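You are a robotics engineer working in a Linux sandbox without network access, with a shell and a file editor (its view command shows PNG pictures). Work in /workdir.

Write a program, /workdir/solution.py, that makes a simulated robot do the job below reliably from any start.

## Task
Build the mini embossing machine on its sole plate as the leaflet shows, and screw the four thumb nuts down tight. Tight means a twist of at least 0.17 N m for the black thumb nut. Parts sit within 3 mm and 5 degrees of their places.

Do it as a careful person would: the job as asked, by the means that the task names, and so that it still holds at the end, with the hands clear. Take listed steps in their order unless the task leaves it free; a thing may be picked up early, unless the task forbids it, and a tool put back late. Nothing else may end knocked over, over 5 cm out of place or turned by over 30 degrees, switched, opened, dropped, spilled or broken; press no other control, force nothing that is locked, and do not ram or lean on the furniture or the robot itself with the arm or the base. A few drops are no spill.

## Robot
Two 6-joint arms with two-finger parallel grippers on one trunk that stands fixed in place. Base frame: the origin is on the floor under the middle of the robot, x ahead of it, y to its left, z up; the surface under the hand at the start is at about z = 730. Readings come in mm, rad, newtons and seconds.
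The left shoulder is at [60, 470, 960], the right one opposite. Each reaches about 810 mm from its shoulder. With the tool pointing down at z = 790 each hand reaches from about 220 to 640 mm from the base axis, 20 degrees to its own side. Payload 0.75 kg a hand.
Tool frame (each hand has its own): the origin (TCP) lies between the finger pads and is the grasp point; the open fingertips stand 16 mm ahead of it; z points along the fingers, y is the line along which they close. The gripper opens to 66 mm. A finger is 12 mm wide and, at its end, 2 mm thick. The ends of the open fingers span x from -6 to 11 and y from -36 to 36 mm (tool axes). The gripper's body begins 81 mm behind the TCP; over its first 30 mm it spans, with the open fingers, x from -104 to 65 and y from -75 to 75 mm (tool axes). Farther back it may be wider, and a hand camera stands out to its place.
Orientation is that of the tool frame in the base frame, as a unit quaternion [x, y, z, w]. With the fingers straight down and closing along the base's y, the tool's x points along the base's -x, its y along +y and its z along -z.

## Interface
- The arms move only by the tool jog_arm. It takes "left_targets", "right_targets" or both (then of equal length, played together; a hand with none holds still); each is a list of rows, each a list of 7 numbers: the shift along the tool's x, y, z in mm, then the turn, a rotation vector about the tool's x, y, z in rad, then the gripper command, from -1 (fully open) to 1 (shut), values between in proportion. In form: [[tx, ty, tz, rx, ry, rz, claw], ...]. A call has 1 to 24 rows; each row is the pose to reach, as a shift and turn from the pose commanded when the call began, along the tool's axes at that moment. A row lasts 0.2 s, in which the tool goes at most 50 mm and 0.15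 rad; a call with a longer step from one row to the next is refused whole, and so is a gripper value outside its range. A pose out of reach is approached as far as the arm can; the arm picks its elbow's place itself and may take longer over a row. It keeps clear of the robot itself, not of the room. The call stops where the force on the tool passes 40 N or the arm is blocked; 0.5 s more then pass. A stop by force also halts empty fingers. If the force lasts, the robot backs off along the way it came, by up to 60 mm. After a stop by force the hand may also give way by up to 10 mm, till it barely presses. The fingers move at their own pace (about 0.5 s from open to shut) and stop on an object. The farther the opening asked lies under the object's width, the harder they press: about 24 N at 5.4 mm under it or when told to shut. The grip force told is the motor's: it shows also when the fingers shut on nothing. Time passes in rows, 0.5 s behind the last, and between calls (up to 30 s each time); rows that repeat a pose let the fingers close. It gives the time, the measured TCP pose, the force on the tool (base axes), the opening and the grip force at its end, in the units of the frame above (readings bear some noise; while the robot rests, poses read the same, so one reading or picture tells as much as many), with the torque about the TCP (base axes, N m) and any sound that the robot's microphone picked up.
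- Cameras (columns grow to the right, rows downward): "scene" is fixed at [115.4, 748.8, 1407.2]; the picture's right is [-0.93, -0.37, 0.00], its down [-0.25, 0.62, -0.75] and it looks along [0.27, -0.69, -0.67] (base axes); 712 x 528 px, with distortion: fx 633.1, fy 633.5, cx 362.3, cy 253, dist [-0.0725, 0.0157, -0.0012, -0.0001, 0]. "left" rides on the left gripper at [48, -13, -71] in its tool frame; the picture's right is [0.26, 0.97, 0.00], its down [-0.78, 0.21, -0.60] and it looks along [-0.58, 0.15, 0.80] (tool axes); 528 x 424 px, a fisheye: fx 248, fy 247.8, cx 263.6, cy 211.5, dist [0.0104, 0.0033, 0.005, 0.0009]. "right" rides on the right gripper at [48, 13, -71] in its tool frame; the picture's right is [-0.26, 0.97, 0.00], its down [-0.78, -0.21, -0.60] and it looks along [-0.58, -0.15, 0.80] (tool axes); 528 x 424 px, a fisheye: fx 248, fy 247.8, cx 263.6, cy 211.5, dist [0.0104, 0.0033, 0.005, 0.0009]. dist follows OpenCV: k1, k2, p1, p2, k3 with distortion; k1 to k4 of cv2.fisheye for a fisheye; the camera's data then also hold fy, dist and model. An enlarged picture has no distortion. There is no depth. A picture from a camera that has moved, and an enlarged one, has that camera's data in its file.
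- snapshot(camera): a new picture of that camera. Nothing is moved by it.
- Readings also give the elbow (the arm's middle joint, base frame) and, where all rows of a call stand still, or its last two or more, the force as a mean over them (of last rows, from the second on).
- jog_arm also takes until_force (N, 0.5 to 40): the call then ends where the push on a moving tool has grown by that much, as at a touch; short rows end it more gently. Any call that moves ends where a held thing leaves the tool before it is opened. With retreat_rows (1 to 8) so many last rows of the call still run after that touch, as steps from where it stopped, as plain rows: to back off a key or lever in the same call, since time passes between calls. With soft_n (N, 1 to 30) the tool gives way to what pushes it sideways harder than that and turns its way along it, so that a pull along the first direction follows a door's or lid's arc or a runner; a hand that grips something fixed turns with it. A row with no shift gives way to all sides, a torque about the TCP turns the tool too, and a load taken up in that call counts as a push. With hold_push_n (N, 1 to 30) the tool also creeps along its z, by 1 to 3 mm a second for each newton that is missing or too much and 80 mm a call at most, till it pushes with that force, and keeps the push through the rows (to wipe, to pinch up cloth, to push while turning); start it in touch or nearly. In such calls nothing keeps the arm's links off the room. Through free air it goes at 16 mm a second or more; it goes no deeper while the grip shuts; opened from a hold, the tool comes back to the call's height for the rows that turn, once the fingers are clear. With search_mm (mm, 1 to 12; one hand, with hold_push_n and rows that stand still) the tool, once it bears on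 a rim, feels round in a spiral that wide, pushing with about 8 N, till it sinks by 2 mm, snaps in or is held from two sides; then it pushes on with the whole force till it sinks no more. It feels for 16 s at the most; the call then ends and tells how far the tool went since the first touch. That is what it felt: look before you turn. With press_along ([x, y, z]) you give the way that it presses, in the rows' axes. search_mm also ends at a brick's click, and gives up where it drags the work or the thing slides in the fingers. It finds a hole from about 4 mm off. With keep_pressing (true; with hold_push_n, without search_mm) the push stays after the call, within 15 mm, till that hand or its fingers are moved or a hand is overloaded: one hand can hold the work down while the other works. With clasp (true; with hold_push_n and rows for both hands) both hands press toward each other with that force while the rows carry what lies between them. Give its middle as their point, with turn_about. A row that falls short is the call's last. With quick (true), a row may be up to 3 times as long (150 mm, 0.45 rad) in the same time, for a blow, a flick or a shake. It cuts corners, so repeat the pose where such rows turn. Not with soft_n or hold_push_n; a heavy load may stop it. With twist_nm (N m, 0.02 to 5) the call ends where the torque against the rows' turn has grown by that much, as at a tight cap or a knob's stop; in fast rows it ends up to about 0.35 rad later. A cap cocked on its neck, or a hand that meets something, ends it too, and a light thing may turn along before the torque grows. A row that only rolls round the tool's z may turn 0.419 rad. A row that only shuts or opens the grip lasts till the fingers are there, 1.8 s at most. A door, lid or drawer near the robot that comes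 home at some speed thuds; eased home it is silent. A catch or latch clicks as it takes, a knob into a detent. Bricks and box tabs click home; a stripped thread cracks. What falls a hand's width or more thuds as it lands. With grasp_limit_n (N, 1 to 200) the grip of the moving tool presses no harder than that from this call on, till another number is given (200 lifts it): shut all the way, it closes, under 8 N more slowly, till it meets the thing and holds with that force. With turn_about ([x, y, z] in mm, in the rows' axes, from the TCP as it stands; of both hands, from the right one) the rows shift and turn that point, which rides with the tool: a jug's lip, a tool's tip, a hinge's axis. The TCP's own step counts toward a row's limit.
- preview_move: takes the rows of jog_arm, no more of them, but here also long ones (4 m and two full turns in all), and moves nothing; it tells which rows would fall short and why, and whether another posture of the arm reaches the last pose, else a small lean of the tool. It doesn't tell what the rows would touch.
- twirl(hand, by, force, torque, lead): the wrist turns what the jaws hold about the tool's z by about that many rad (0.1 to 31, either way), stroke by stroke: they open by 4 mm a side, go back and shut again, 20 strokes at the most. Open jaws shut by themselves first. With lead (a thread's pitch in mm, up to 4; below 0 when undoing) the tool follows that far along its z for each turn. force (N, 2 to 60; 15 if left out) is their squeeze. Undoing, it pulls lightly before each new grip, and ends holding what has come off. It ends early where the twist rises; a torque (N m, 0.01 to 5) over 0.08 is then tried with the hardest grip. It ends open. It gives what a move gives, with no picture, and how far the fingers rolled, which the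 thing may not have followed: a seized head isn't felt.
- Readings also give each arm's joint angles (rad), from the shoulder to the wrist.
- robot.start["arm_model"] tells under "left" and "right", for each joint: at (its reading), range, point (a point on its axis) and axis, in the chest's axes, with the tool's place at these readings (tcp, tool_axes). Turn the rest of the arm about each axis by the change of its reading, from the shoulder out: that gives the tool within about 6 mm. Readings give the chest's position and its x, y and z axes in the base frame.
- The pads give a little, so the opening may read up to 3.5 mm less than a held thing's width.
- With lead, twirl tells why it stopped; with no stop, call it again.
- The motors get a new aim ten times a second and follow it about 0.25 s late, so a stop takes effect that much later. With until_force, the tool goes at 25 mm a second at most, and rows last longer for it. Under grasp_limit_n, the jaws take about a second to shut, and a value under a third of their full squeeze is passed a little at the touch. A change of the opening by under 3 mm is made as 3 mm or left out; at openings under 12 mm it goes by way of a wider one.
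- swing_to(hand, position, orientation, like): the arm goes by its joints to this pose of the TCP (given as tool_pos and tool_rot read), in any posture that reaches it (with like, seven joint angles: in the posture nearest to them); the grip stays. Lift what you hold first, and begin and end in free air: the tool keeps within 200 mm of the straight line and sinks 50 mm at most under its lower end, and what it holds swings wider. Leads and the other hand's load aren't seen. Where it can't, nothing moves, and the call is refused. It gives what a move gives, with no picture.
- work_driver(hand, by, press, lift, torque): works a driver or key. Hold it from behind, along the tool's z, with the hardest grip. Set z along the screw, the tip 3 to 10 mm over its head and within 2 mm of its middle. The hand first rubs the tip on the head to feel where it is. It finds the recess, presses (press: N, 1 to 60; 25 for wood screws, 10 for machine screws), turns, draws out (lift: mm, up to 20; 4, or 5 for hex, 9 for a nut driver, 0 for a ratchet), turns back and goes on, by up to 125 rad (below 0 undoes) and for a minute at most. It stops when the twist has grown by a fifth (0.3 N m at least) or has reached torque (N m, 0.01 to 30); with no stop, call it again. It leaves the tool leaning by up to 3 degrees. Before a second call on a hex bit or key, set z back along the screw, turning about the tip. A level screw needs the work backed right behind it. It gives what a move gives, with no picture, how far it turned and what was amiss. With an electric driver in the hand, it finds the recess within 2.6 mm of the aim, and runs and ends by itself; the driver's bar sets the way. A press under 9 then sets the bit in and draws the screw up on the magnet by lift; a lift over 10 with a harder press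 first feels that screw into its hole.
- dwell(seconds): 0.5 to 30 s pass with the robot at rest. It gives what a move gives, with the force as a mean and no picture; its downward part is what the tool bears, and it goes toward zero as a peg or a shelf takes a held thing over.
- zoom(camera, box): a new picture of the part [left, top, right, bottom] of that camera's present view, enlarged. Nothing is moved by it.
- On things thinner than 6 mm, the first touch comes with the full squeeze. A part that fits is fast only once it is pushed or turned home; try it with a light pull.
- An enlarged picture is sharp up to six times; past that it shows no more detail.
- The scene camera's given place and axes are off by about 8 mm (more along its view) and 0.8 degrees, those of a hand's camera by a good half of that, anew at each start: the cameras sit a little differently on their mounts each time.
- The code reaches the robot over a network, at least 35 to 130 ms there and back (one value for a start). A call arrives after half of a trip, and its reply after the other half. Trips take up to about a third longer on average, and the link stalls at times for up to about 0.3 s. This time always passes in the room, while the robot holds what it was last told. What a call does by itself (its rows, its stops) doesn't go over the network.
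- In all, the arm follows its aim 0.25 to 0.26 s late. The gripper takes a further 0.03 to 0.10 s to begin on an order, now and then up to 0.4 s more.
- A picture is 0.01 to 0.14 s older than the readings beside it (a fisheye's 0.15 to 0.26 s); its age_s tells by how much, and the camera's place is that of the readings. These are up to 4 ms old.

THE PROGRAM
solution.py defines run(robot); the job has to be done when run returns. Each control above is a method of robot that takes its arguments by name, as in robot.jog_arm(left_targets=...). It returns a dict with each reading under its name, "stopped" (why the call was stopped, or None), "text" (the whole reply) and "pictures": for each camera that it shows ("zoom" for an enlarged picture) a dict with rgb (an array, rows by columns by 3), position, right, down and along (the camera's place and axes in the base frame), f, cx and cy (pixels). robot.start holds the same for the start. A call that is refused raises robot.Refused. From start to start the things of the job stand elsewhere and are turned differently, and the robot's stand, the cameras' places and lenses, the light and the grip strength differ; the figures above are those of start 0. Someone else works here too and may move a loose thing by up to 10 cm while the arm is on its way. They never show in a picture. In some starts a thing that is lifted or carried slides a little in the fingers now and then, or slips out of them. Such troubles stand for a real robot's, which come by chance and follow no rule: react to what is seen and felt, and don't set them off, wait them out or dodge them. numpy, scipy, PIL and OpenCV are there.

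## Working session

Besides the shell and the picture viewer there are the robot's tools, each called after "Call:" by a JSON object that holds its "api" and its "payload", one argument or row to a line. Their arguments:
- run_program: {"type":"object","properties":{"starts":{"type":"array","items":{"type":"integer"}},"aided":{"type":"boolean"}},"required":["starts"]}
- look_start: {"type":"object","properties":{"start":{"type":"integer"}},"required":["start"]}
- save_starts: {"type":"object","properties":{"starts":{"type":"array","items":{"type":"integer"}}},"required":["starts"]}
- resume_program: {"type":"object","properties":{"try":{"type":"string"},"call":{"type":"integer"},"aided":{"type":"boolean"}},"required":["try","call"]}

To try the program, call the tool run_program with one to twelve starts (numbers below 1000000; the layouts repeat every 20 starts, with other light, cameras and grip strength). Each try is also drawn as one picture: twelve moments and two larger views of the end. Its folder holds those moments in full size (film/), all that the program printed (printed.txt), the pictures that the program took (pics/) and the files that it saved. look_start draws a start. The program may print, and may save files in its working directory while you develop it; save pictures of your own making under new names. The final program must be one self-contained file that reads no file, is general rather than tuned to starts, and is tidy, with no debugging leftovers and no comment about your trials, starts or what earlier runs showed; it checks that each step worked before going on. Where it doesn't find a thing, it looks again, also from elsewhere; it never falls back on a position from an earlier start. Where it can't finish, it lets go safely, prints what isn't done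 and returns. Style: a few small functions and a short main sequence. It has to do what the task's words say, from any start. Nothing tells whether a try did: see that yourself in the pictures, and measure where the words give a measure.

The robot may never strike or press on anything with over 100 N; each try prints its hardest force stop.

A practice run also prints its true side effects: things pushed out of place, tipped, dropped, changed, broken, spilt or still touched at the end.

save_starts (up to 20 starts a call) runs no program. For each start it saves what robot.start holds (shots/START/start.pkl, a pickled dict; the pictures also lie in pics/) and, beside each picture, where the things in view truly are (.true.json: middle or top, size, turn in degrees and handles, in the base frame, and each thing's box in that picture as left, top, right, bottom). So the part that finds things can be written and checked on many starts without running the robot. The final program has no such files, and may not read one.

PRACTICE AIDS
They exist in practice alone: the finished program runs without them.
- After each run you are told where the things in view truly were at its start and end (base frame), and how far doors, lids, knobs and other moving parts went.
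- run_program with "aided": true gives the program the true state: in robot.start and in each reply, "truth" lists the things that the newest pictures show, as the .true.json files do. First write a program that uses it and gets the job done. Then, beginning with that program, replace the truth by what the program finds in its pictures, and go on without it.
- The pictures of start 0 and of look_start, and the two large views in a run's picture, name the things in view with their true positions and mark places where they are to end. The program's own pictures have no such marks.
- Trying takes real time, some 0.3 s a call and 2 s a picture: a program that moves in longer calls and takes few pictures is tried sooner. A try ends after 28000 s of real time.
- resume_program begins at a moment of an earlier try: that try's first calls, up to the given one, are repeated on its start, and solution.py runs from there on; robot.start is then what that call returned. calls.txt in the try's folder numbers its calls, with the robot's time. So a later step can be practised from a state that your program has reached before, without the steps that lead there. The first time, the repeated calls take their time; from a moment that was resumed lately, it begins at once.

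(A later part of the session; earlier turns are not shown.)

Call:
{"api": "run_program", "payload": {
  "starts": [42,45,47,51,55,58,44,41]
}}

```text
start 42: the program ran to its end; ended at 1000 s after 761 calls; force stops 1, the hardest at 40 N; side effects: none; picture: runs/025_start42/film.png
truly, at the start (base frame, mm): teal bearing block middle [388.0, 131.0, 757.0], turned -18.0 degrees; teal bearing block middle [560.0, -80.0, 757.0], turned -91.0 degrees; cream bearing block middle [639.0, 50.0, 768.0], turned -167.0 degrees; cream bearing block middle [399.0, 308.0, 768.0], turned 61.0 degrees; orange bearing block middle [605.0, 365.0, 759.0], turned 96.0 degrees; orange bearing block middle [678.0, 248.0, 737.0], turned -1.0 degrees; plain steel roller middle [606.0, -245.0, 769.0], turned -90.0 degrees; roller with crank middle [535.0, -261.0, 780.0], turned -90.0 degrees; cream feed bed middle [526.0, 285.0, 762.0], turned -87.0 degrees; cream feed bed middle [499.0, 373.0, 762.0], turned 16.0 degrees; teal machine hood middle [415.0, -170.0, 768.0], turned -90.0 degrees; black thumb nut middle [615.0, -333.0, 757.0], turned 158.0 degrees; black thumb nut middle [498.0, -341.0, 757.0], turned 176.0 degrees; black thumb nut middle [471.0, -385.0, 740.0], turned 115.0 degrees; black thumb nut middle [550.0, -364.0, 757.0], turned -74.0 degrees; sole plate middle [515.0, 5.0, 802.0], turned -90.0 degrees
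truly, at the end (base frame, mm): teal bearing block middle [514.0, 51.0, 767.0], turned 90.0 degrees; teal bearing block middle [514.0, -40.0, 767.0], turned -90.0 degrees; cream bearing block middle [514.0, -41.0, 798.0], turned -90.0 degrees; cream bearing block middle [514.0, 51.0, 798.0], turned -90.0 degrees; orange bearing block middle [514.0, 50.0, 831.0], turned 90.0 degrees; orange bearing block middle [514.0, -41.0, 831.0], turned -90.0 degrees; plain steel roller middle [514.0, 6.0, 776.0], turned 90.0 degrees; roller with crank middle [514.0, -11.0, 802.0], turned -90.0 degrees; cream feed bed middle [555.0, 5.0, 772.0], turned -90.0 degrees; cream feed bed middle [473.0, 5.0, 772.0], turned 90.0 degrees; teal machine hood middle [514.0, 4.0, 855.0], turned -90.0 degrees; black thumb nut middle [487.0, 51.0, 865.0], turned 110.0 degrees; black thumb nut middle [487.0, -41.0, 865.0], turned 81.0 degrees; black thumb nut middle [543.0, -41.0, 865.0], turned 14.0 degrees; black thumb nut middle [543.0, 51.0, 865.0], turned 7.0 degrees; yellow t-shirt middle [685.0, 516.0, 758.0], its own corners (two of the hem, then the upper outer ends) [[748.0, 498.0, 732.0], [719.0, 585.0, 732.0], [689.0, 612.0, 731.0], [729.0, 434.0, 731.0]], the middle of its top edge [585.0, 537.0, 732.0], 21% lying open
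sim 1000
real 1241 cpu 108

start 45: the program ran to its end; ended at 3273 s after 2127 calls; force stops 22, the hardest at 40 N; side effects: mp nut on the floor; picture: runs/025_start45/film.png
truly, at the start (base frame, mm): teal bearing block middle [319.0, 152.0, 757.0], turned -131.0 degrees; teal bearing block middle [630.0, -267.0, 737.0], turned 179.0 degrees; cream bearing block middle [548.0, 101.0, 768.0], turned -100.0 degrees; cream bearing block middle [367.0, 403.0, 751.0], turned 120.0 degrees; orange bearing block middle [326.0, 291.0, 759.0], turned 150.0 degrees; orange bearing block middle [435.0, 368.0, 759.0], turned -7.0 degrees; plain steel roller middle [556.0, -245.0, 769.0], turned -90.0 degrees; roller with crank middle [485.0, -261.0, 780.0], turned -90.0 degrees; cream feed bed middle [503.0, 359.0, 762.0], turned -104.0 degrees; cream feed bed middle [433.0, 271.0, 762.0], turned 147.0 degrees; teal machine hood middle [365.0, -170.0, 768.0], turned -90.0 degrees; black thumb nut middle [432.0, -423.0, 740.0], turned 52.0 degrees; black thumb nut middle [310.0, -401.0, 740.0], turned 104.0 degrees; black thumb nut middle [563.0, -329.0, 757.0], turned -54.0 degrees; black thumb nut middle [436.0, -318.0, 757.0], turned -156.0 degrees; sole plate middle [465.0, 5.0, 802.0], turned -90.0 degrees
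truly, at the end (base frame, mm): teal bearing block middle [464.0, -42.0, 767.0], turned 90.0 degrees; teal bearing block middle [464.0, 51.0, 767.0], turned 90.0 degrees; cream bearing block middle [464.0, -42.0, 798.0], turned -90.0 degrees; cream bearing block middle [464.0, 51.0, 798.0], turned -90.0 degrees; orange bearing block middle [465.0, -42.0, 831.0], turned -90.0 degrees; orange bearing block middle [465.0, 51.0, 831.0], turned 90.0 degrees; plain steel roller middle [464.0, 5.0, 776.0], turned 90.0 degrees; roller with crank middle [464.0, -11.0, 802.0], turned -90.0 degrees; cream feed bed middle [424.0, 4.0, 772.0], turned 90.0 degrees; cream feed bed middle [506.0, 5.0, 772.0], turned -92.0 degrees; teal machine hood middle [465.0, 5.0, 855.0], turned 90.0 degrees; black thumb nut middle [437.0, -41.0, 865.0], turned -24.0 degrees; black thumb nut middle [493.0, -41.0, 865.0], turned -40.0 degrees; black thumb nut middle [493.0, 51.0, 865.0], turned -100.0 degrees; yellow t-shirt middle [635.0, 516.0, 758.0], its own corners (two of the hem, then the upper outer ends) [[698.0, 498.0, 732.0], [669.0, 585.0, 732.0], [639.0, 612.0, 731.0], [679.0, 434.0, 731.0]], the middle of its top edge [535.0, 537.0, 732.0], 21% lying open; embossing machine leaflet middle [724.0, 84.0, 863.0], turned -87.0 degrees
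Stopped: the thumb nut could not be built in. Not built in: thumb nut.
sim 3273
real 2938 cpu 212

start 47: the program ran to its end; ended at 920 s after 685 calls; force stops 2, the hardest at 40 N; side effects: none; picture: runs/025_start47/film.png
truly, at the start (base frame, mm): teal bearing block middle [364.0, 159.0, 757.0], turned 19.0 degrees; teal bearing block middle [676.0, -296.0, 737.0], turned 15.0 degrees; cream bearing block middle [543.0, 139.0, 768.0], turned 145.0 degrees; cream bearing block middle [574.0, 249.0, 768.0], turned -117.0 degrees; orange bearing block middle [641.0, 307.0, 759.0], turned -167.0 degrees; orange bearing block middle [469.0, 361.0, 759.0], turned 30.0 degrees; plain steel roller middle [606.0, -245.0, 769.0], turned -90.0 degrees; roller with crank middle [535.0, -261.0, 780.0], turned -90.0 degrees; cream feed bed middle [563.0, 351.0, 762.0], turned 55.0 degrees; cream feed bed middle [387.0, 339.0, 762.0], turned 173.0 degrees; teal machine hood middle [415.0, -170.0, 768.0], turned -90.0 degrees; black thumb nut middle [479.0, -401.0, 740.0], turned -158.0 degrees; black thumb nut middle [606.0, -352.0, 757.0], turned -139.0 degrees; black thumb nut middle [422.0, -292.0, 757.0], turned 87.0 degrees; black thumb nut middle [422.0, -401.0, 740.0], turned 21.0 degrees; sole plate middle [515.0, 5.0, 802.0], turned -90.0 degrees
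truly, at the end (base frame, mm): teal bearing block middle [514.0, -41.0, 767.0], turned 90.0 degrees; teal bearing block middle [514.0, 52.0, 767.0], turned 90.0 degrees; cream bearing block middle [515.0, -41.0, 798.0], turned -90.0 degrees; cream bearing block middle [514.0, 52.0, 798.0], turned -90.0 degrees; orange bearing block middle [514.0, 51.0, 831.0], turned -90.0 degrees; orange bearing block middle [515.0, -41.0, 831.0], turned 90.0 degrees; plain steel roller middle [514.0, 6.0, 776.0], turned -90.0 degrees; roller with crank middle [515.0, -11.0, 802.0], turned -90.0 degrees; cream feed bed middle [474.0, 5.0, 772.0], turned 90.0 degrees; cream feed bed middle [556.0, 5.0, 772.0], turned -90.0 degrees; teal machine hood middle [515.0, 5.0, 855.0], turned -90.0 degrees; black thumb nut middle [543.0, 51.0, 865.0], turned -36.0 degrees; black thumb nut middle [487.0, -41.0, 865.0], turned 177.0 degrees; black thumb nut middle [487.0, 51.0, 865.0], turned -2.0 degrees; black thumb nut middle [543.0, -41.0, 865.0], turned -80.0 degrees; yellow t-shirt middle [685.0, 516.0, 758.0], its own corners (two of the hem, then the upper outer ends) [[748.0, 498.0, 732.0], [719.0, 585.0, 732.0], [689.0, 612.0, 731.0], [729.0, 434.0, 731.0]], the middle of its top edge [585.0, 537.0, 732.0], 21% lying open
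sim 920
real 1099 cpu 90

start 51: the program ran to its end; ended at 782 s after 616 calls; force stops 1, the hardest at 40 N; side effects: none; picture: runs/025_start51/film.png
truly, at the start (base frame, mm): teal bearing block middle [317.0, -61.0, 757.0], turned -173.0 degrees; teal bearing block middle [584.0, -65.0, 757.0], turned -12.0 degrees; cream bearing block middle [587.0, 123.0, 754.0], turned -28.0 degrees; cream bearing block middle [457.0, 318.0, 768.0], turned 130.0 degrees; orange bearing block middle [522.0, 225.0, 759.0], turned -100.0 degrees; orange bearing block middle [401.0, 405.0, 751.0], turned -143.0 degrees; plain steel roller middle [556.0, -245.0, 769.0], turned -90.0 degrees; roller with crank middle [485.0, -261.0, 780.0], turned -90.0 degrees; cream feed bed middle [578.0, 299.0, 762.0], turned -35.0 degrees; cream feed bed middle [380.0, 325.0, 762.0], turned 90.0 degrees; teal machine hood middle [365.0, -170.0, 768.0], turned -90.0 degrees; black thumb nut middle [541.0, -335.0, 757.0], turned -39.0 degrees; black thumb nut middle [404.0, -325.0, 757.0], turned -61.0 degrees; black thumb nut middle [382.0, -379.0, 740.0], turned -167.0 degrees; black thumb nut middle [358.0, -334.0, 757.0], turned -69.0 degrees; sole plate middle [465.0, 5.0, 802.0], turned -90.0 degrees
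truly, at the end (base frame, mm): teal bearing block middle [464.0, 51.0, 767.0], turned -90.0 degrees; teal bearing block middle [464.0, -40.0, 767.0], turned -90.0 degrees; cream bearing block middle [464.0, -42.0, 798.0], turned -90.0 degrees; cream bearing block middle [465.0, 52.0, 798.0], turned -90.0 degrees; orange bearing block middle [465.0, -41.0, 831.0], turned -90.0 degrees; orange bearing block middle [465.0, 52.0, 831.0], turned 90.0 degrees; plain steel roller middle [464.0, 6.0, 776.0], turned -90.0 degrees; roller with crank middle [464.0, -10.0, 802.0], turned -91.0 degrees; cream feed bed middle [506.0, 5.0, 772.0], turned -90.0 degrees; cream feed bed middle [424.0, 5.0, 772.0], turned 90.0 degrees; teal machine hood middle [464.0, 5.0, 855.0], turned 90.0 degrees; black thumb nut middle [493.0, 51.0, 865.0], turned -110.0 degrees; black thumb nut middle [437.0, 51.0, 865.0], turned 13.0 degrees; black thumb nut middle [493.0, -41.0, 865.0], turned 81.0 degrees; black thumb nut middle [437.0, -41.0, 865.0], turned 87.0 degrees; yellow t-shirt middle [635.0, 516.0, 758.0], its own corners (two of the hem, then the upper outer ends) [[698.0, 498.0, 732.0], [669.0, 585.0, 732.0], [639.0, 612.0, 731.0], [679.0, 434.0, 731.0]], the middle of its top edge [535.0, 537.0, 732.0], 21% lying open
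sim 782
real 1155 cpu 98

start 55: the program ran to its end; ended at 3376 s after 2280 calls; force stops 1, the hardest at 40 N; side effects: none; picture: runs/025_start55/film.png
truly, at the start (base frame, mm): teal bearing block middle [306.0, 319.0, 757.0], turned -22.0 degrees; teal bearing block middle [491.0, -73.0, 757.0], turned -93.0 degrees; cream bearing block middle [535.0, 140.0, 768.0], turned -90.0 degrees; cream bearing block middle [359.0, 206.0, 768.0], turned 38.0 degrees; orange bearing block middle [448.0, 191.0, 759.0], turned 17.0 degrees; orange bearing block middle [632.0, 380.0, 737.0], turned -137.0 degrees; plain steel roller middle [556.0, -245.0, 769.0], turned -90.0 degrees; roller with crank middle [485.0, -261.0, 780.0], turned -90.0 degrees; cream feed bed middle [510.0, 340.0, 762.0], turned 14.0 degrees; cream feed bed middle [421.0, 393.0, 754.0], turned 0.0 degrees; teal machine hood middle [365.0, -170.0, 768.0], turned -90.0 degrees; black thumb nut middle [531.0, -340.0, 757.0], turned 91.0 degrees; black thumb nut middle [474.0, -382.0, 740.0], turned 87.0 degrees; black thumb nut middle [421.0, -425.0, 742.0], turned 74.0 degrees; black thumb nut middle [309.0, -318.0, 757.0], turned 33.0 degrees; sole plate middle [465.0, 5.0, 802.0], turned -90.0 degrees
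truly, at the end (base frame, mm): teal bearing block middle [464.0, 51.0, 767.0], turned -90.0 degrees; teal bearing block middle [464.0, -42.0, 767.0], turned -91.0 degrees; cream bearing block middle [464.0, -42.0, 798.0], turned -91.0 degrees; cream bearing block middle [465.0, 51.0, 798.0], turned -90.0 degrees; orange bearing block middle [465.0, -41.0, 831.0], turned 90.0 degrees; orange bearing block middle [465.0, 51.0, 831.0], turned -90.0 degrees; cream feed bed middle [506.0, 4.0, 772.0], turned -90.0 degrees; cream feed bed middle [424.0, 4.0, 772.0], turned 90.0 degrees; teal machine hood middle [464.0, 4.0, 855.0], turned 90.0 degrees; black thumb nut middle [493.0, 51.0, 865.0], turned 29.0 degrees; black thumb nut middle [532.0, 44.0, 769.0], turned -20.0 degrees; black thumb nut middle [493.0, -41.0, 865.0], turned 45.0 degrees; black thumb nut middle [437.0, -41.0, 865.0], turned 154.0 degrees; yellow t-shirt middle [635.0, 516.0, 758.0], its own corners (two of the hem, then the upper outer ends) [[698.0, 498.0, 732.0], [669.0, 585.0, 732.0], [639.0, 612.0, 731.0], [679.0, 434.0, 731.0]], the middle of its top edge [535.0, 537.0, 732.0], 21% lying open; sole plate middle [465.0, 5.0, 802.0], turned -90.0 degrees; embossing machine board middle [440.0, 5.0, 764.0], turned -90.0 degrees
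Stopped: the thumb nut could not be built in. Not built in: thumb nut.
sim 3376
real 3005 cpu 296

start 58: the program ran to its end; ended at 903 s after 659 calls; force stops 1, the hardest at 40 N; side effects: none; picture: runs/025_start58/film.png
truly, at the start (base frame, mm): teal bearing block middle [371.0, -98.0, 757.0], turned 99.0 degrees; teal bearing block middle [612.0, -151.0, 757.0], turned 34.0 degrees; cream bearing block middle [571.0, 58.0, 768.0], turned 109.0 degrees; cream bearing block middle [531.0, 323.0, 768.0], turned -128.0 degrees; orange bearing block middle [608.0, 163.0, 759.0], turned 50.0 degrees; orange bearing block middle [433.0, 163.0, 759.0], turned 83.0 degrees; plain steel roller middle [606.0, -295.0, 769.0], turned -90.0 degrees; roller with crank middle [535.0, -311.0, 780.0], turned -90.0 degrees; cream feed bed middle [553.0, 242.0, 762.0], turned -169.0 degrees; cream feed bed middle [395.0, 294.0, 762.0], turned -94.0 degrees; teal machine hood middle [415.0, -220.0, 768.0], turned -90.0 degrees; black thumb nut middle [547.0, -440.0, 740.0], turned 55.0 degrees; black thumb nut middle [480.0, -440.0, 740.0], turned 170.0 degrees; black thumb nut middle [420.0, -443.0, 740.0], turned -56.0 degrees; black thumb nut middle [358.0, -452.0, 740.0], turned 129.0 degrees; sole plate middle [515.0, -45.0, 802.0], turned -90.0 degrees
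truly, at the end (base frame, mm): teal bearing block middle [514.0, 0.0, 767.0], turned 90.0 degrees; teal bearing block middle [514.0, -92.0, 767.0], turned -90.0 degrees; cream bearing block middle [515.0, -92.0, 798.0], turned -90.0 degrees; cream bearing block middle [515.0, 0.0, 798.0], turned -90.0 degrees; orange bearing block middle [514.0, -92.0, 831.0], turned -90.0 degrees; orange bearing block middle [515.0, 0.0, 831.0], turned 90.0 degrees; plain steel roller middle [514.0, -47.0, 776.0], turned 90.0 degrees; roller with crank middle [515.0, -62.0, 802.0], turned -89.0 degrees; cream feed bed middle [556.0, -45.0, 772.0], turned -88.0 degrees; cream feed bed middle [474.0, -45.0, 772.0], turned 90.0 degrees; teal machine hood middle [514.0, -46.0, 855.0], turned 90.0 degrees; black thumb nut middle [487.0, -91.0, 865.0], turned -87.0 degrees; black thumb nut middle [487.0, 1.0, 865.0], turned -111.0 degrees; black thumb nut middle [543.0, 1.0, 865.0], turned -132.0 degrees; black thumb nut middle [543.0, -91.0, 865.0], turned -90.0 degrees; yellow t-shirt middle [685.0, 466.0, 758.0], its own corners (two of the hem, then the upper outer ends) [[748.0, 448.0, 732.0], [719.0, 535.0, 732.0], [689.0, 562.0, 731.0], [729.0, 384.0, 731.0]], the middle of its top edge [585.0, 487.0, 732.0], 21% lying open
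sim 903
real 1085 cpu 97

start 44: the program ran to its end; ended at 909 s after 699 calls; force stops 0; side effects: none; picture: runs/025_start44/film.png
truly, at the start (base frame, mm): teal bearing block middle [384.0, -71.0, 757.0], turned 147.0 degrees; teal bearing block middle [604.0, -196.0, 757.0], turned 43.0 degrees; cream bearing block middle [585.0, 40.0, 768.0], turned -90.0 degrees; cream bearing block middle [386.0, 213.0, 768.0], turned 26.0 degrees; orange bearing block middle [397.0, 121.0, 759.0], turned -51.0 degrees; orange bearing block middle [484.0, 303.0, 752.0], turned 21.0 degrees; plain steel roller middle [606.0, -345.0, 769.0], turned -90.0 degrees; roller with crank middle [535.0, -361.0, 780.0], turned -90.0 degrees; cream feed bed middle [588.0, 270.0, 762.0], turned -173.0 degrees; cream feed bed middle [464.0, 204.0, 762.0], turned -79.0 degrees; teal machine hood middle [415.0, -270.0, 768.0], turned -90.0 degrees; black thumb nut middle [577.0, -544.0, 740.0], turned 134.0 degrees; black thumb nut middle [457.0, -403.0, 757.0], turned 107.0 degrees; black thumb nut middle [378.0, -442.0, 757.0], turned -170.0 degrees; black thumb nut middle [463.0, -502.0, 740.0], turned -50.0 degrees; sole plate middle [515.0, -95.0, 802.0], turned -90.0 degrees
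truly, at the end (base frame, mm): teal bearing block middle [514.0, -50.0, 767.0], turned -90.0 degrees; teal bearing block middle [514.0, -142.0, 767.0], turned 90.0 degrees; cream bearing block middle [515.0, -142.0, 798.0], turned 90.0 degrees; cream bearing block middle [515.0, -50.0, 798.0], turned 90.0 degrees; orange bearing block middle [515.0, -142.0, 831.0], turned -90.0 degrees; orange bearing block middle [515.0, -49.0, 831.0], turned -90.0 degrees; plain steel roller middle [514.0, -97.0, 776.0], turned -90.0 degrees; roller with crank middle [516.0, -112.0, 802.0], turned -90.0 degrees; cream feed bed middle [474.0, -95.0, 772.0], turned 91.0 degrees; cream feed bed middle [556.0, -96.0, 772.0], turned -89.0 degrees; teal machine hood middle [515.0, -95.0, 855.0], turned 90.0 degrees; black thumb nut middle [543.0, -141.0, 865.0], turned -64.0 degrees; black thumb nut middle [487.0, -49.0, 865.0], turned -24.0 degrees; black thumb nut middle [487.0, -141.0, 865.0], turned 23.0 degrees; black thumb nut middle [543.0, -49.0, 865.0], turned 62.0 degrees; yellow t-shirt middle [685.0, 416.0, 758.0], its own corners (two of the hem, then the upper outer ends) [[748.0, 398.0, 732.0], [719.0, 485.0, 732.0], [689.0, 512.0, 731.0], [729.0, 334.0, 731.0]], the middle of its top edge [585.0, 437.0, 732.0], 21% lying open
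sim 909
real 1081 cpu 86

start 41: the program ran to its end; ended at 916 s after 657 calls; force stops 0; side effects: none; picture: runs/025_start41/film.png
truly, at the start (base frame, mm): teal bearing block middle [364.0, 160.0, 757.0], turned 112.0 degrees; teal bearing block middle [627.0, 9.0, 757.0], turned 166.0 degrees; cream bearing block middle [590.0, 85.0, 768.0], turned 96.0 degrees; cream bearing block middle [492.0, 221.0, 768.0], turned -51.0 degrees; orange bearing block middle [516.0, 375.0, 756.0], turned -1.0 degrees; orange bearing block middle [418.0, 283.0, 759.0], turned 89.0 degrees; plain steel roller middle [606.0, -245.0, 769.0], turned -90.0 degrees; roller with crank middle [535.0, -261.0, 780.0], turned -90.0 degrees; cream feed bed middle [631.0, 280.0, 762.0], turned 7.0 degrees; cream feed bed middle [407.0, 397.0, 753.0], turned -3.0 degrees; teal machine hood middle [415.0, -170.0, 768.0], turned -90.0 degrees; black thumb nut middle [495.0, -315.0, 757.0], turned -13.0 degrees; black thumb nut middle [541.0, -382.0, 742.0], turned 155.0 degrees; black thumb nut middle [490.0, -360.0, 757.0], turned 96.0 degrees; black thumb nut middle [439.0, -412.0, 740.0], turned 173.0 degrees; embossing machine board middle [490.0, 5.0, 764.0], turned -90.0 degrees
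truly, at the end (base frame, mm): teal bearing block middle [515.0, 51.0, 767.0], turned -90.0 degrees; teal bearing block middle [514.0, -41.0, 767.0], turned 90.0 degrees; cream bearing block middle [514.0, -41.0, 798.0], turned -90.0 degrees; cream bearing block middle [515.0, 51.0, 798.0], turned -90.0 degrees; orange bearing block middle [515.0, 50.0, 831.0], turned -90.0 degrees; orange bearing block middle [515.0, -41.0, 831.0], turned 90.0 degrees; plain steel roller middle [514.0, 6.0, 776.0], turned 90.0 degrees; roller with crank middle [514.0, -11.0, 802.0], turned -90.0 degrees; cream feed bed middle [556.0, 5.0, 772.0], turned -90.0 degrees; cream feed bed middle [474.0, 5.0, 772.0], turned 90.0 degrees; teal machine hood middle [514.0, 5.0, 855.0], turned -90.0 degrees; black thumb nut middle [487.0, -41.0, 865.0], turned -121.0 degrees; black thumb nut middle [543.0, 51.0, 865.0], turned -150.0 degrees; black thumb nut middle [543.0, -41.0, 865.0], turned -26.0 degrees; black thumb nut middle [487.0, 51.0, 865.0], turned -146.0 degrees; yellow t-shirt middle [685.0, 516.0, 758.0], its own corners (two of the hem, then the upper outer ends) [[748.0, 498.0, 732.0], [719.0, 585.0, 732.0], [689.0, 612.0, 731.0], [729.0, 434.0, 731.0]], the middle of its top edge [585.0, 537.0, 732.0], 21% lying open
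sim 916
real 1416 cpu 109
```

```bash
cd /workdir; for s in 41 42 44 47 51 58; do echo == $s; grep -h 'SAY\|insert False\|SURVEY\|force on the tool\|thud\|left the tool' runs/025_start$s/log.txt | sed -E 's/ F \[.*M \[[^]]*\]//' | cut -c1-130; done; echo; cat runs/025*/log.txt | grep ' insert \|FELT\| lower ' | awk '{print $3,$4}' | cut -c1-12 | sort | uniq -c
```

```text
== 41
[144 t=136] SURVEY 15 []
[537 t=752] SAY Trying again: the thumb nut is not where it was seen.
== 42
[197 t=192] SURVEY 15 ['feed b 0.81 d6 tilt 7/0']
[203 t=207] SAY Trying again: the teal bearing block is not where it was seen.
[319 t=382] SAY Trying again: the feed bed is not where it was seen.
[375 t=477]    jog l 2 tip [40.7  3.3 44.3] lean 50 w 54.7 stopped in row 2 (left hand): the force on the tool passed its limit at
== 44
[118 t=110] SURVEY 15 ['plain  0.76 d18 tilt 0/9']
[181 t=192] SAY Trying again: no grasp takes the plain roller to its seat.
== 47
[110 t=117] SURVEY 15 ['feed b 0.95 d2 tilt 180/0', 'plain  0.70 d18 tilt 0/9']
[125 t=141] SAY Trying again: the fingers missed the teal bearing block.
[218 t=278] SAY Trying again: no grasp takes the plain roller to its seat.
[287 t=385] SAY Trying again: the feed bed is not where it was seen.
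[342 t=459]    jog l 3 tip [ 37.  143.8  66.6] lean 38 w 32.0 stopped in row 4 (left hand): the force on the tool passed its limit
[345 t=463] SAY Trying again: the fingers missed the cream bearing block.
[357 t=480]    jog l 3 tip [ 44.  146.4  72. ] lean 37 w 32.0 stopped in row 4 (left hand): the force on the tool passed its limit
[360 t=484] SAY Trying again: the fingers missed the cream bearing block.
[451 t=617] SAY Trying again: the orange bearing block is not where it was seen.
== 51
[122 t=117] SURVEY 15 ['teal b 0.69 d11 tilt 13/0']
[126 t=124] SAY Trying again: the teal bearing block is not where it was seen.
[404 t=518]    jog r 2 tip [ 2.7  1.5 67.5] lean 13 w 21.4 stopped in row 2 (right hand): the force on the tool passed its limit a
== 58
[118 t=124] SURVEY 15 []
[295 t=386]    jog r 2 tip [41.9  0.  38.4] lean 38 w 55.2 stopped in row 2 (right hand): the force on the tool passed its limit a

     32 FELT ['the
      3 insert False
    120 insert True
     27 lower False
    114 lower True
```

```bash
cd /workdir; for s in 45 55; do echo == $s; grep -v '   jog\|checkpoint\|scan' runs/025_start$s/log.txt | awk '/PICK thumb/{f=1} f' | cut -c1-150 | head -75; done
```

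```text
== 45
[512 t=747] PICK thumb nut [ -32. -427.   -6.] share 0.82 tilt 180 ('right', 'lean', 45, 'w', 23.0, 'open', 33.0, 'cost', 13.5, 'stop', 'skew', 0)
[516 t=753]  confirm [-0.7  0.8  0.  -0.  -0.   0. ] share 0.70
[523 t=762]  held [-0.4  0.7 -0.5  0.3 -0.1  0.3] share 0.68
[523 t=762] PUT (array([-145.,  -60.,   11.]), 'lean', 45, 'stop')
[528 t=772]  held [ 0.5 -0.4  1.1  0.5 -0.1  0.3] share 0.56
[533 t=778]  lower True [0.9 0.1 0.9]
[536 t=782] PICK thumb nut [-145.  -50.   11.] share 1.00 tilt 90 ('left', 'lean', 30, 'w', 23.0, 'open', 41.0, 'cost', 4.0, 'seat', 'skew', 0)
[541 t=790] SAY Trying again: the thumb nut is not where it was seen.
[566 t=820] PICK thumb nut [-154. -405.   -7.] share 0.77 tilt 0 ('right', 'lean', 22, 'w', 23.0, 'open', 41.0, 'cost', 1.6, 'seat', 'skew', 0)
[571 t=828]  confirm [-1.2 -0.2 -0.  -0.  -0.   0. ] share 0.86
[578 t=837]  held [-0.4 -0.5  0.2 -0.1 -0.4 -0.1] share 0.82
[578 t=837] PUT (array([ 28., -46., 109.]), 'lean', 23, 'seat')
[582 t=842]  held [-0.   0.  -0.1 -0.   0.  -0. ] share 0.83
[589 t=850]  lower False [1.3 2.  4.5]
[589 t=850]  insert False [-2.6  0.9  4.5  0.2  0.7 -0.1]
[591 t=850]  held [-0.1  0.  -0.  -0.   0.  -0. ] share 0.85
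[591 t=850] PUT (array([ 28., -46., 109.]), 'lean', 23, 'seat')
[595 t=853]  held [-0.1  0.  -0.1  0.1 -0.1  0.1] share 0.82
[599 t=858]  lower True [-0.1  0.8 -0.2]
[599 t=858]  insert True [-0.5 -0.6 -0.2  0.   0.2 -0.1]
[605 t=865]  inspect [-0.9  0.9  3.9 -0.4 -0.1  3.8] share 0.72
[605 t=865] PICK thumb nut [  99. -333.   10.] share 0.78 tilt 0 ('right', 'lean', 45, 'w', 23.0, 'open', 41.0, 'cost', 4.5, 'seat', 'skew', 0)
[609 t=871]  confirm [-0.  -0.3  0.   0.   0.   0. ] share 0.89
[617 t=880]  held [ 0.2  0.4  0.4  0.  -0.1 -0. ] share 0.69
[617 t=880] PUT (array([ 28.,  46., 109.]), 'lean', 45, 'seat')
[621 t=885]  held [ 0.2 -0.  -0.1 -0.  -0.1  0. ] share 0.80
[629 t=893]  lower True [1.2 0.8 1.7]
[629 t=893]  insert True [ 1.2 -1.   1.7 -0.2 -0.2  0. ]
[635 t=901]  inspect [ 1.4 -1.8  3.5  0.4  0.4  1.2] share 0.80
[635 t=901] PICK thumb nut [ -28. -323.   10.] share 0.75 tilt 0 ('right', 'lean', 7, 'w', 23.0, 'open', 41.0, 'cost', 1.1, 'seat', 'skew', 0)
[639 t=906]  confirm [ 0.3 -0.1 -0.1  0.  -0.   0. ] share 0.70
[648 t=916]  held [-1.4 -0.1 -2.1  0.2  0.7 -0.1] share 0.78
[648 t=916] PUT (array([-28., -46., 109.]), 'lean', 8, 'seat')
[653 t=925]  held [-0.2 -0.   0.  -0.   0.4  0.1] share 0.71
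[658 t=930]  lower True [ 0.3 -0.  -0.8]
[658 t=930]  insert True [ 0.2 -0.3 -0.8 -0.2  0.2 -0. ]
[671 t=950]  inspect [ 0.1 -0.5 -1.1  0.5 -1.1  0.7] share 0.24
[671 t=950] SAY Trying again: the thumb nut does not sit in its place.
[759 t=1091] SAY Trying again: the right arm met something on its way.
[844 t=1226] SAY Trying again: the right arm met something on its way.
[933 t=1363] SAY Trying again: the right arm met something on its way.
[1023 t=1501] SAY Trying again: the right arm met something on its way.
[1108 t=1636] SAY Trying again: the right arm met something on its way.
[1193 t=1771] SAY Trying again: the right arm met something on its way.
[1282 t=1908] SAY Trying again: the right arm met something on its way.
[1379 t=2062] PICK thumb nut [-121. -111.   11.] share 0.90 tilt 90 ('right', 'lean', 30, 'w', 23.0, 'open', 41.0, 'cost', 3.4, 'seat', 'skew', 0)
[1384 t=2070]  confirm [ 0.7 -0.1 -0.6  0.   0.2 -0. ] share 0.75
[1394 t=2082]  held [ 1.1 -0.2 -1.2  0.3 -0.8 -0.1] share 0.77
[1394 t=2082] PUT (array([-28., -46., 109.]), 'lean', 59, 'seat')
[1399 t=2092]  held [-0.2  0.   0.3  0.3  0.  -0.2] share 0.77
[1403 t=2097]  lower True [ 0.1 -0.4 -0.4]
[1403 t=2097]  insert True [-0.1 -0.4 -0.4  0.1  0.1 -0.2]
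[1409 t=2104]  inspect [-0.6 -0.3  2.5  0.8  1.8 -7.8] share 0.77
[1503 t=2249] SAY Trying again: no thumb nut is to be seen.
[1592 t=2393] SAY Trying again: no thumb nut is to be seen.
[1684 t=2540] SAY Trying again: no thumb nut is to be seen.
[1773 t=2685] SAY Trying again: no thumb nut is to be seen.
[1859 t=2830] SAY Trying again: no thumb nut is to be seen.
[1947 t=2975] SAY Trying again: no thumb nut is to be seen.
[2038 t=3124] SAY Trying again: no thumb nut is to be seen.
[2126 t=3270] SAY Trying again: no thumb nut is to be seen.
[2126 t=3270] SAY Stopped: the thumb nut could not be built in. Not built in: thumb nut.
[2127 t=3273] END
== 55
[528 t=735] PICK thumb nut [ -43. -430.   -5.] share 0.76 tilt 90 ('right', 'lean', 45, 'w', 23.0, 'open', 33.0, 'cost', 4.0, 'seat', 'skew', 0)
[532 t=740]  confirm [ 0.7  0.2 -0.3 -0.  -0.2 -0. ] share 0.77
[541 t=751]  held [-0.2 -0.6 -0.4  0.  -0.5  0. ] share 0.83
[541 t=751] PUT (array([ 28.,  46., 109.]), 'lean', 45, 'seat')
[545 t=757]  held [-0.3  0.1 -0.1 -0.   0.1 -0. ] share 0.85
[552 t=764]  lower False [0.  0.9 5.4]
[552 t=764]  insert False [-1.1 -0.1  5.4  0.3  0.5 -0.1]
[554 t=766]  held [-0.  0. -0.  0.  0.  0.] share 0.84
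[554 t=766] PUT (array([ 28., -46., 109.]), 'lean', 45, 'seat')
[558 t=769]  held [ 0.1  0.  -0.   0.  -0.   0. ] share 0.82
[566 t=778]  lower True [-0.1  0.2  0.5]
[566 t=778]  insert True [-0.1 -0.2  0.5  0.1  0.1  0.1]
[572 t=784]  inspect [-1.2  0.9  4.8 -0.5 -0.2 -2.3] share 0.78
[572 t=784] PICK thumb nut [   9. -386.   -7.] share 0.79 tilt 0 ('right', 'lean', 38, 'w', 23.0, 'open', 41.0, 'cost', 4.8, 'seat', 'skew', 0)
[576 t=791]  confirm [ 0.2 -0.2 -0.1  0.1 -0.  -0. ] share 0.86
[585 t=802]  held [-0.8  0.5  0.4 -0.2  0.6  0.1] share 0.84
[585 t=802] PUT (array([ 28.,  46., 109.]), 'lean', 38, 'seat')
[589 t=807]  held [-0.1 -0.   0.  -0.  -0.1  0. ] share 0.85
[597 t=816]  lower True [0.8 0.5 2.2]
[597 t=816]  insert True [ 0.9 -0.7  2.2 -0.1 -0.4 -0.2]
[609 t=829]  inspect [ 1.3 -2.3 14.7 -0.8 -0.6 -2.2] share 0.35
[609 t=829] SAY Trying again: the thumb nut does not sit in its place.
[719 t=980] PICK thumb nut [  66. -344.   10.] share 0.78 tilt 0 ('right', 'lean', 38, 'w', 23.0, 'open', 41.0, 'cost', 7.6, 'seat', 'skew', 0)
[723 t=984]  confirm [-0.  -0.5  0.1 -0.1 -0.   0. ] share 0.89
[732 t=995]  held [-0.8  0.5  0.1 -0.2  0.4  0.2] share 0.81
[732 t=995] PUT (array([ 28.,  46., 109.]), 'lean', 38, 'seat')
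[736 t=1000]  held [-0.1 -0.   0.1 -0.  -0.1  0. ] share 0.83
[744 t=1008]  lower True [-0.4 -0.4  0.6]
[744 t=1008]  insert True [-0.6  0.3  0.6  0.1  0.4 -0.1]
[750 t=1015]  inspect [ 0.6 -1.5  3.7  0.3  0.4 -0.2] share 0.83
[840 t=1148] PICK thumb nut [-156. -322.   10.] share 0.84 tilt 0 ('right', 'lean', 15, 'w', 23.0, 'open', 41.0, 'cost', 1.1, 'seat', 'skew', 0)
[845 t=1154]  confirm [ 0.1 -0.5  0.1  0.   0.  -0. ] share 0.68
[851 t=1162]  held [ 0.  -0.3 -1.4  0.1 -0.3 -0.4] share 0.72
[851 t=1162] PUT (array([-28., -46., 109.]), 'lean', 15, 'seat')
[856 t=1171]  held [-0.3 -0.  -0.1 -0.1  0.8  0.2] share 0.80
[861 t=1176]  lower True [0.1 1.1 0. ]
[861 t=1176]  insert True [ 0.9  1.   0.1  0.1 -0.4  0.2]
[867 t=1183]  inspect [ 0.3  0.7  2.  -0.5 -1.9 -4.5] share 0.82
[906 t=1239] SAY Trying again: the right arm met something on its way.
[992 t=1365] SAY Trying again: no thumb nut is to be seen.
[1088 t=1506] SAY Trying again: no thumb nut is to be seen.
[1180 t=1648] SAY Trying again: no thumb nut is to be seen.
[1271 t=1792] SAY Trying again: no thumb nut is to be seen.
[1363 t=1935] SAY Trying again: no thumb nut is to be seen.
[1459 t=2080] SAY Trying again: no thumb nut is to be seen.
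[1555 t=2224] SAY Trying again: no thumb nut is to be seen.
[1646 t=2364] SAY Trying again: no thumb nut is to be seen.
[1740 t=2510] SAY Trying again: no thumb nut is to be seen.
[1827 t=2652] SAY Trying again: no thumb nut is to be seen.
[1921 t=2796] SAY Trying again: no thumb nut is to be seen.
[2008 t=2939] SAY Trying again: no thumb nut is to be seen.
[2099 t=3083] SAY Trying again: no thumb nut is to be seen.
[2190 t=3228] SAY Trying again: no thumb nut is to be seen.
[2279 t=3374] SAY Trying again: no thumb nut is to be seen.
[2279 t=3374] SAY Stopped: the thumb nut could not be built in. Not built in: thumb nut.
[2280 t=3376] END
```

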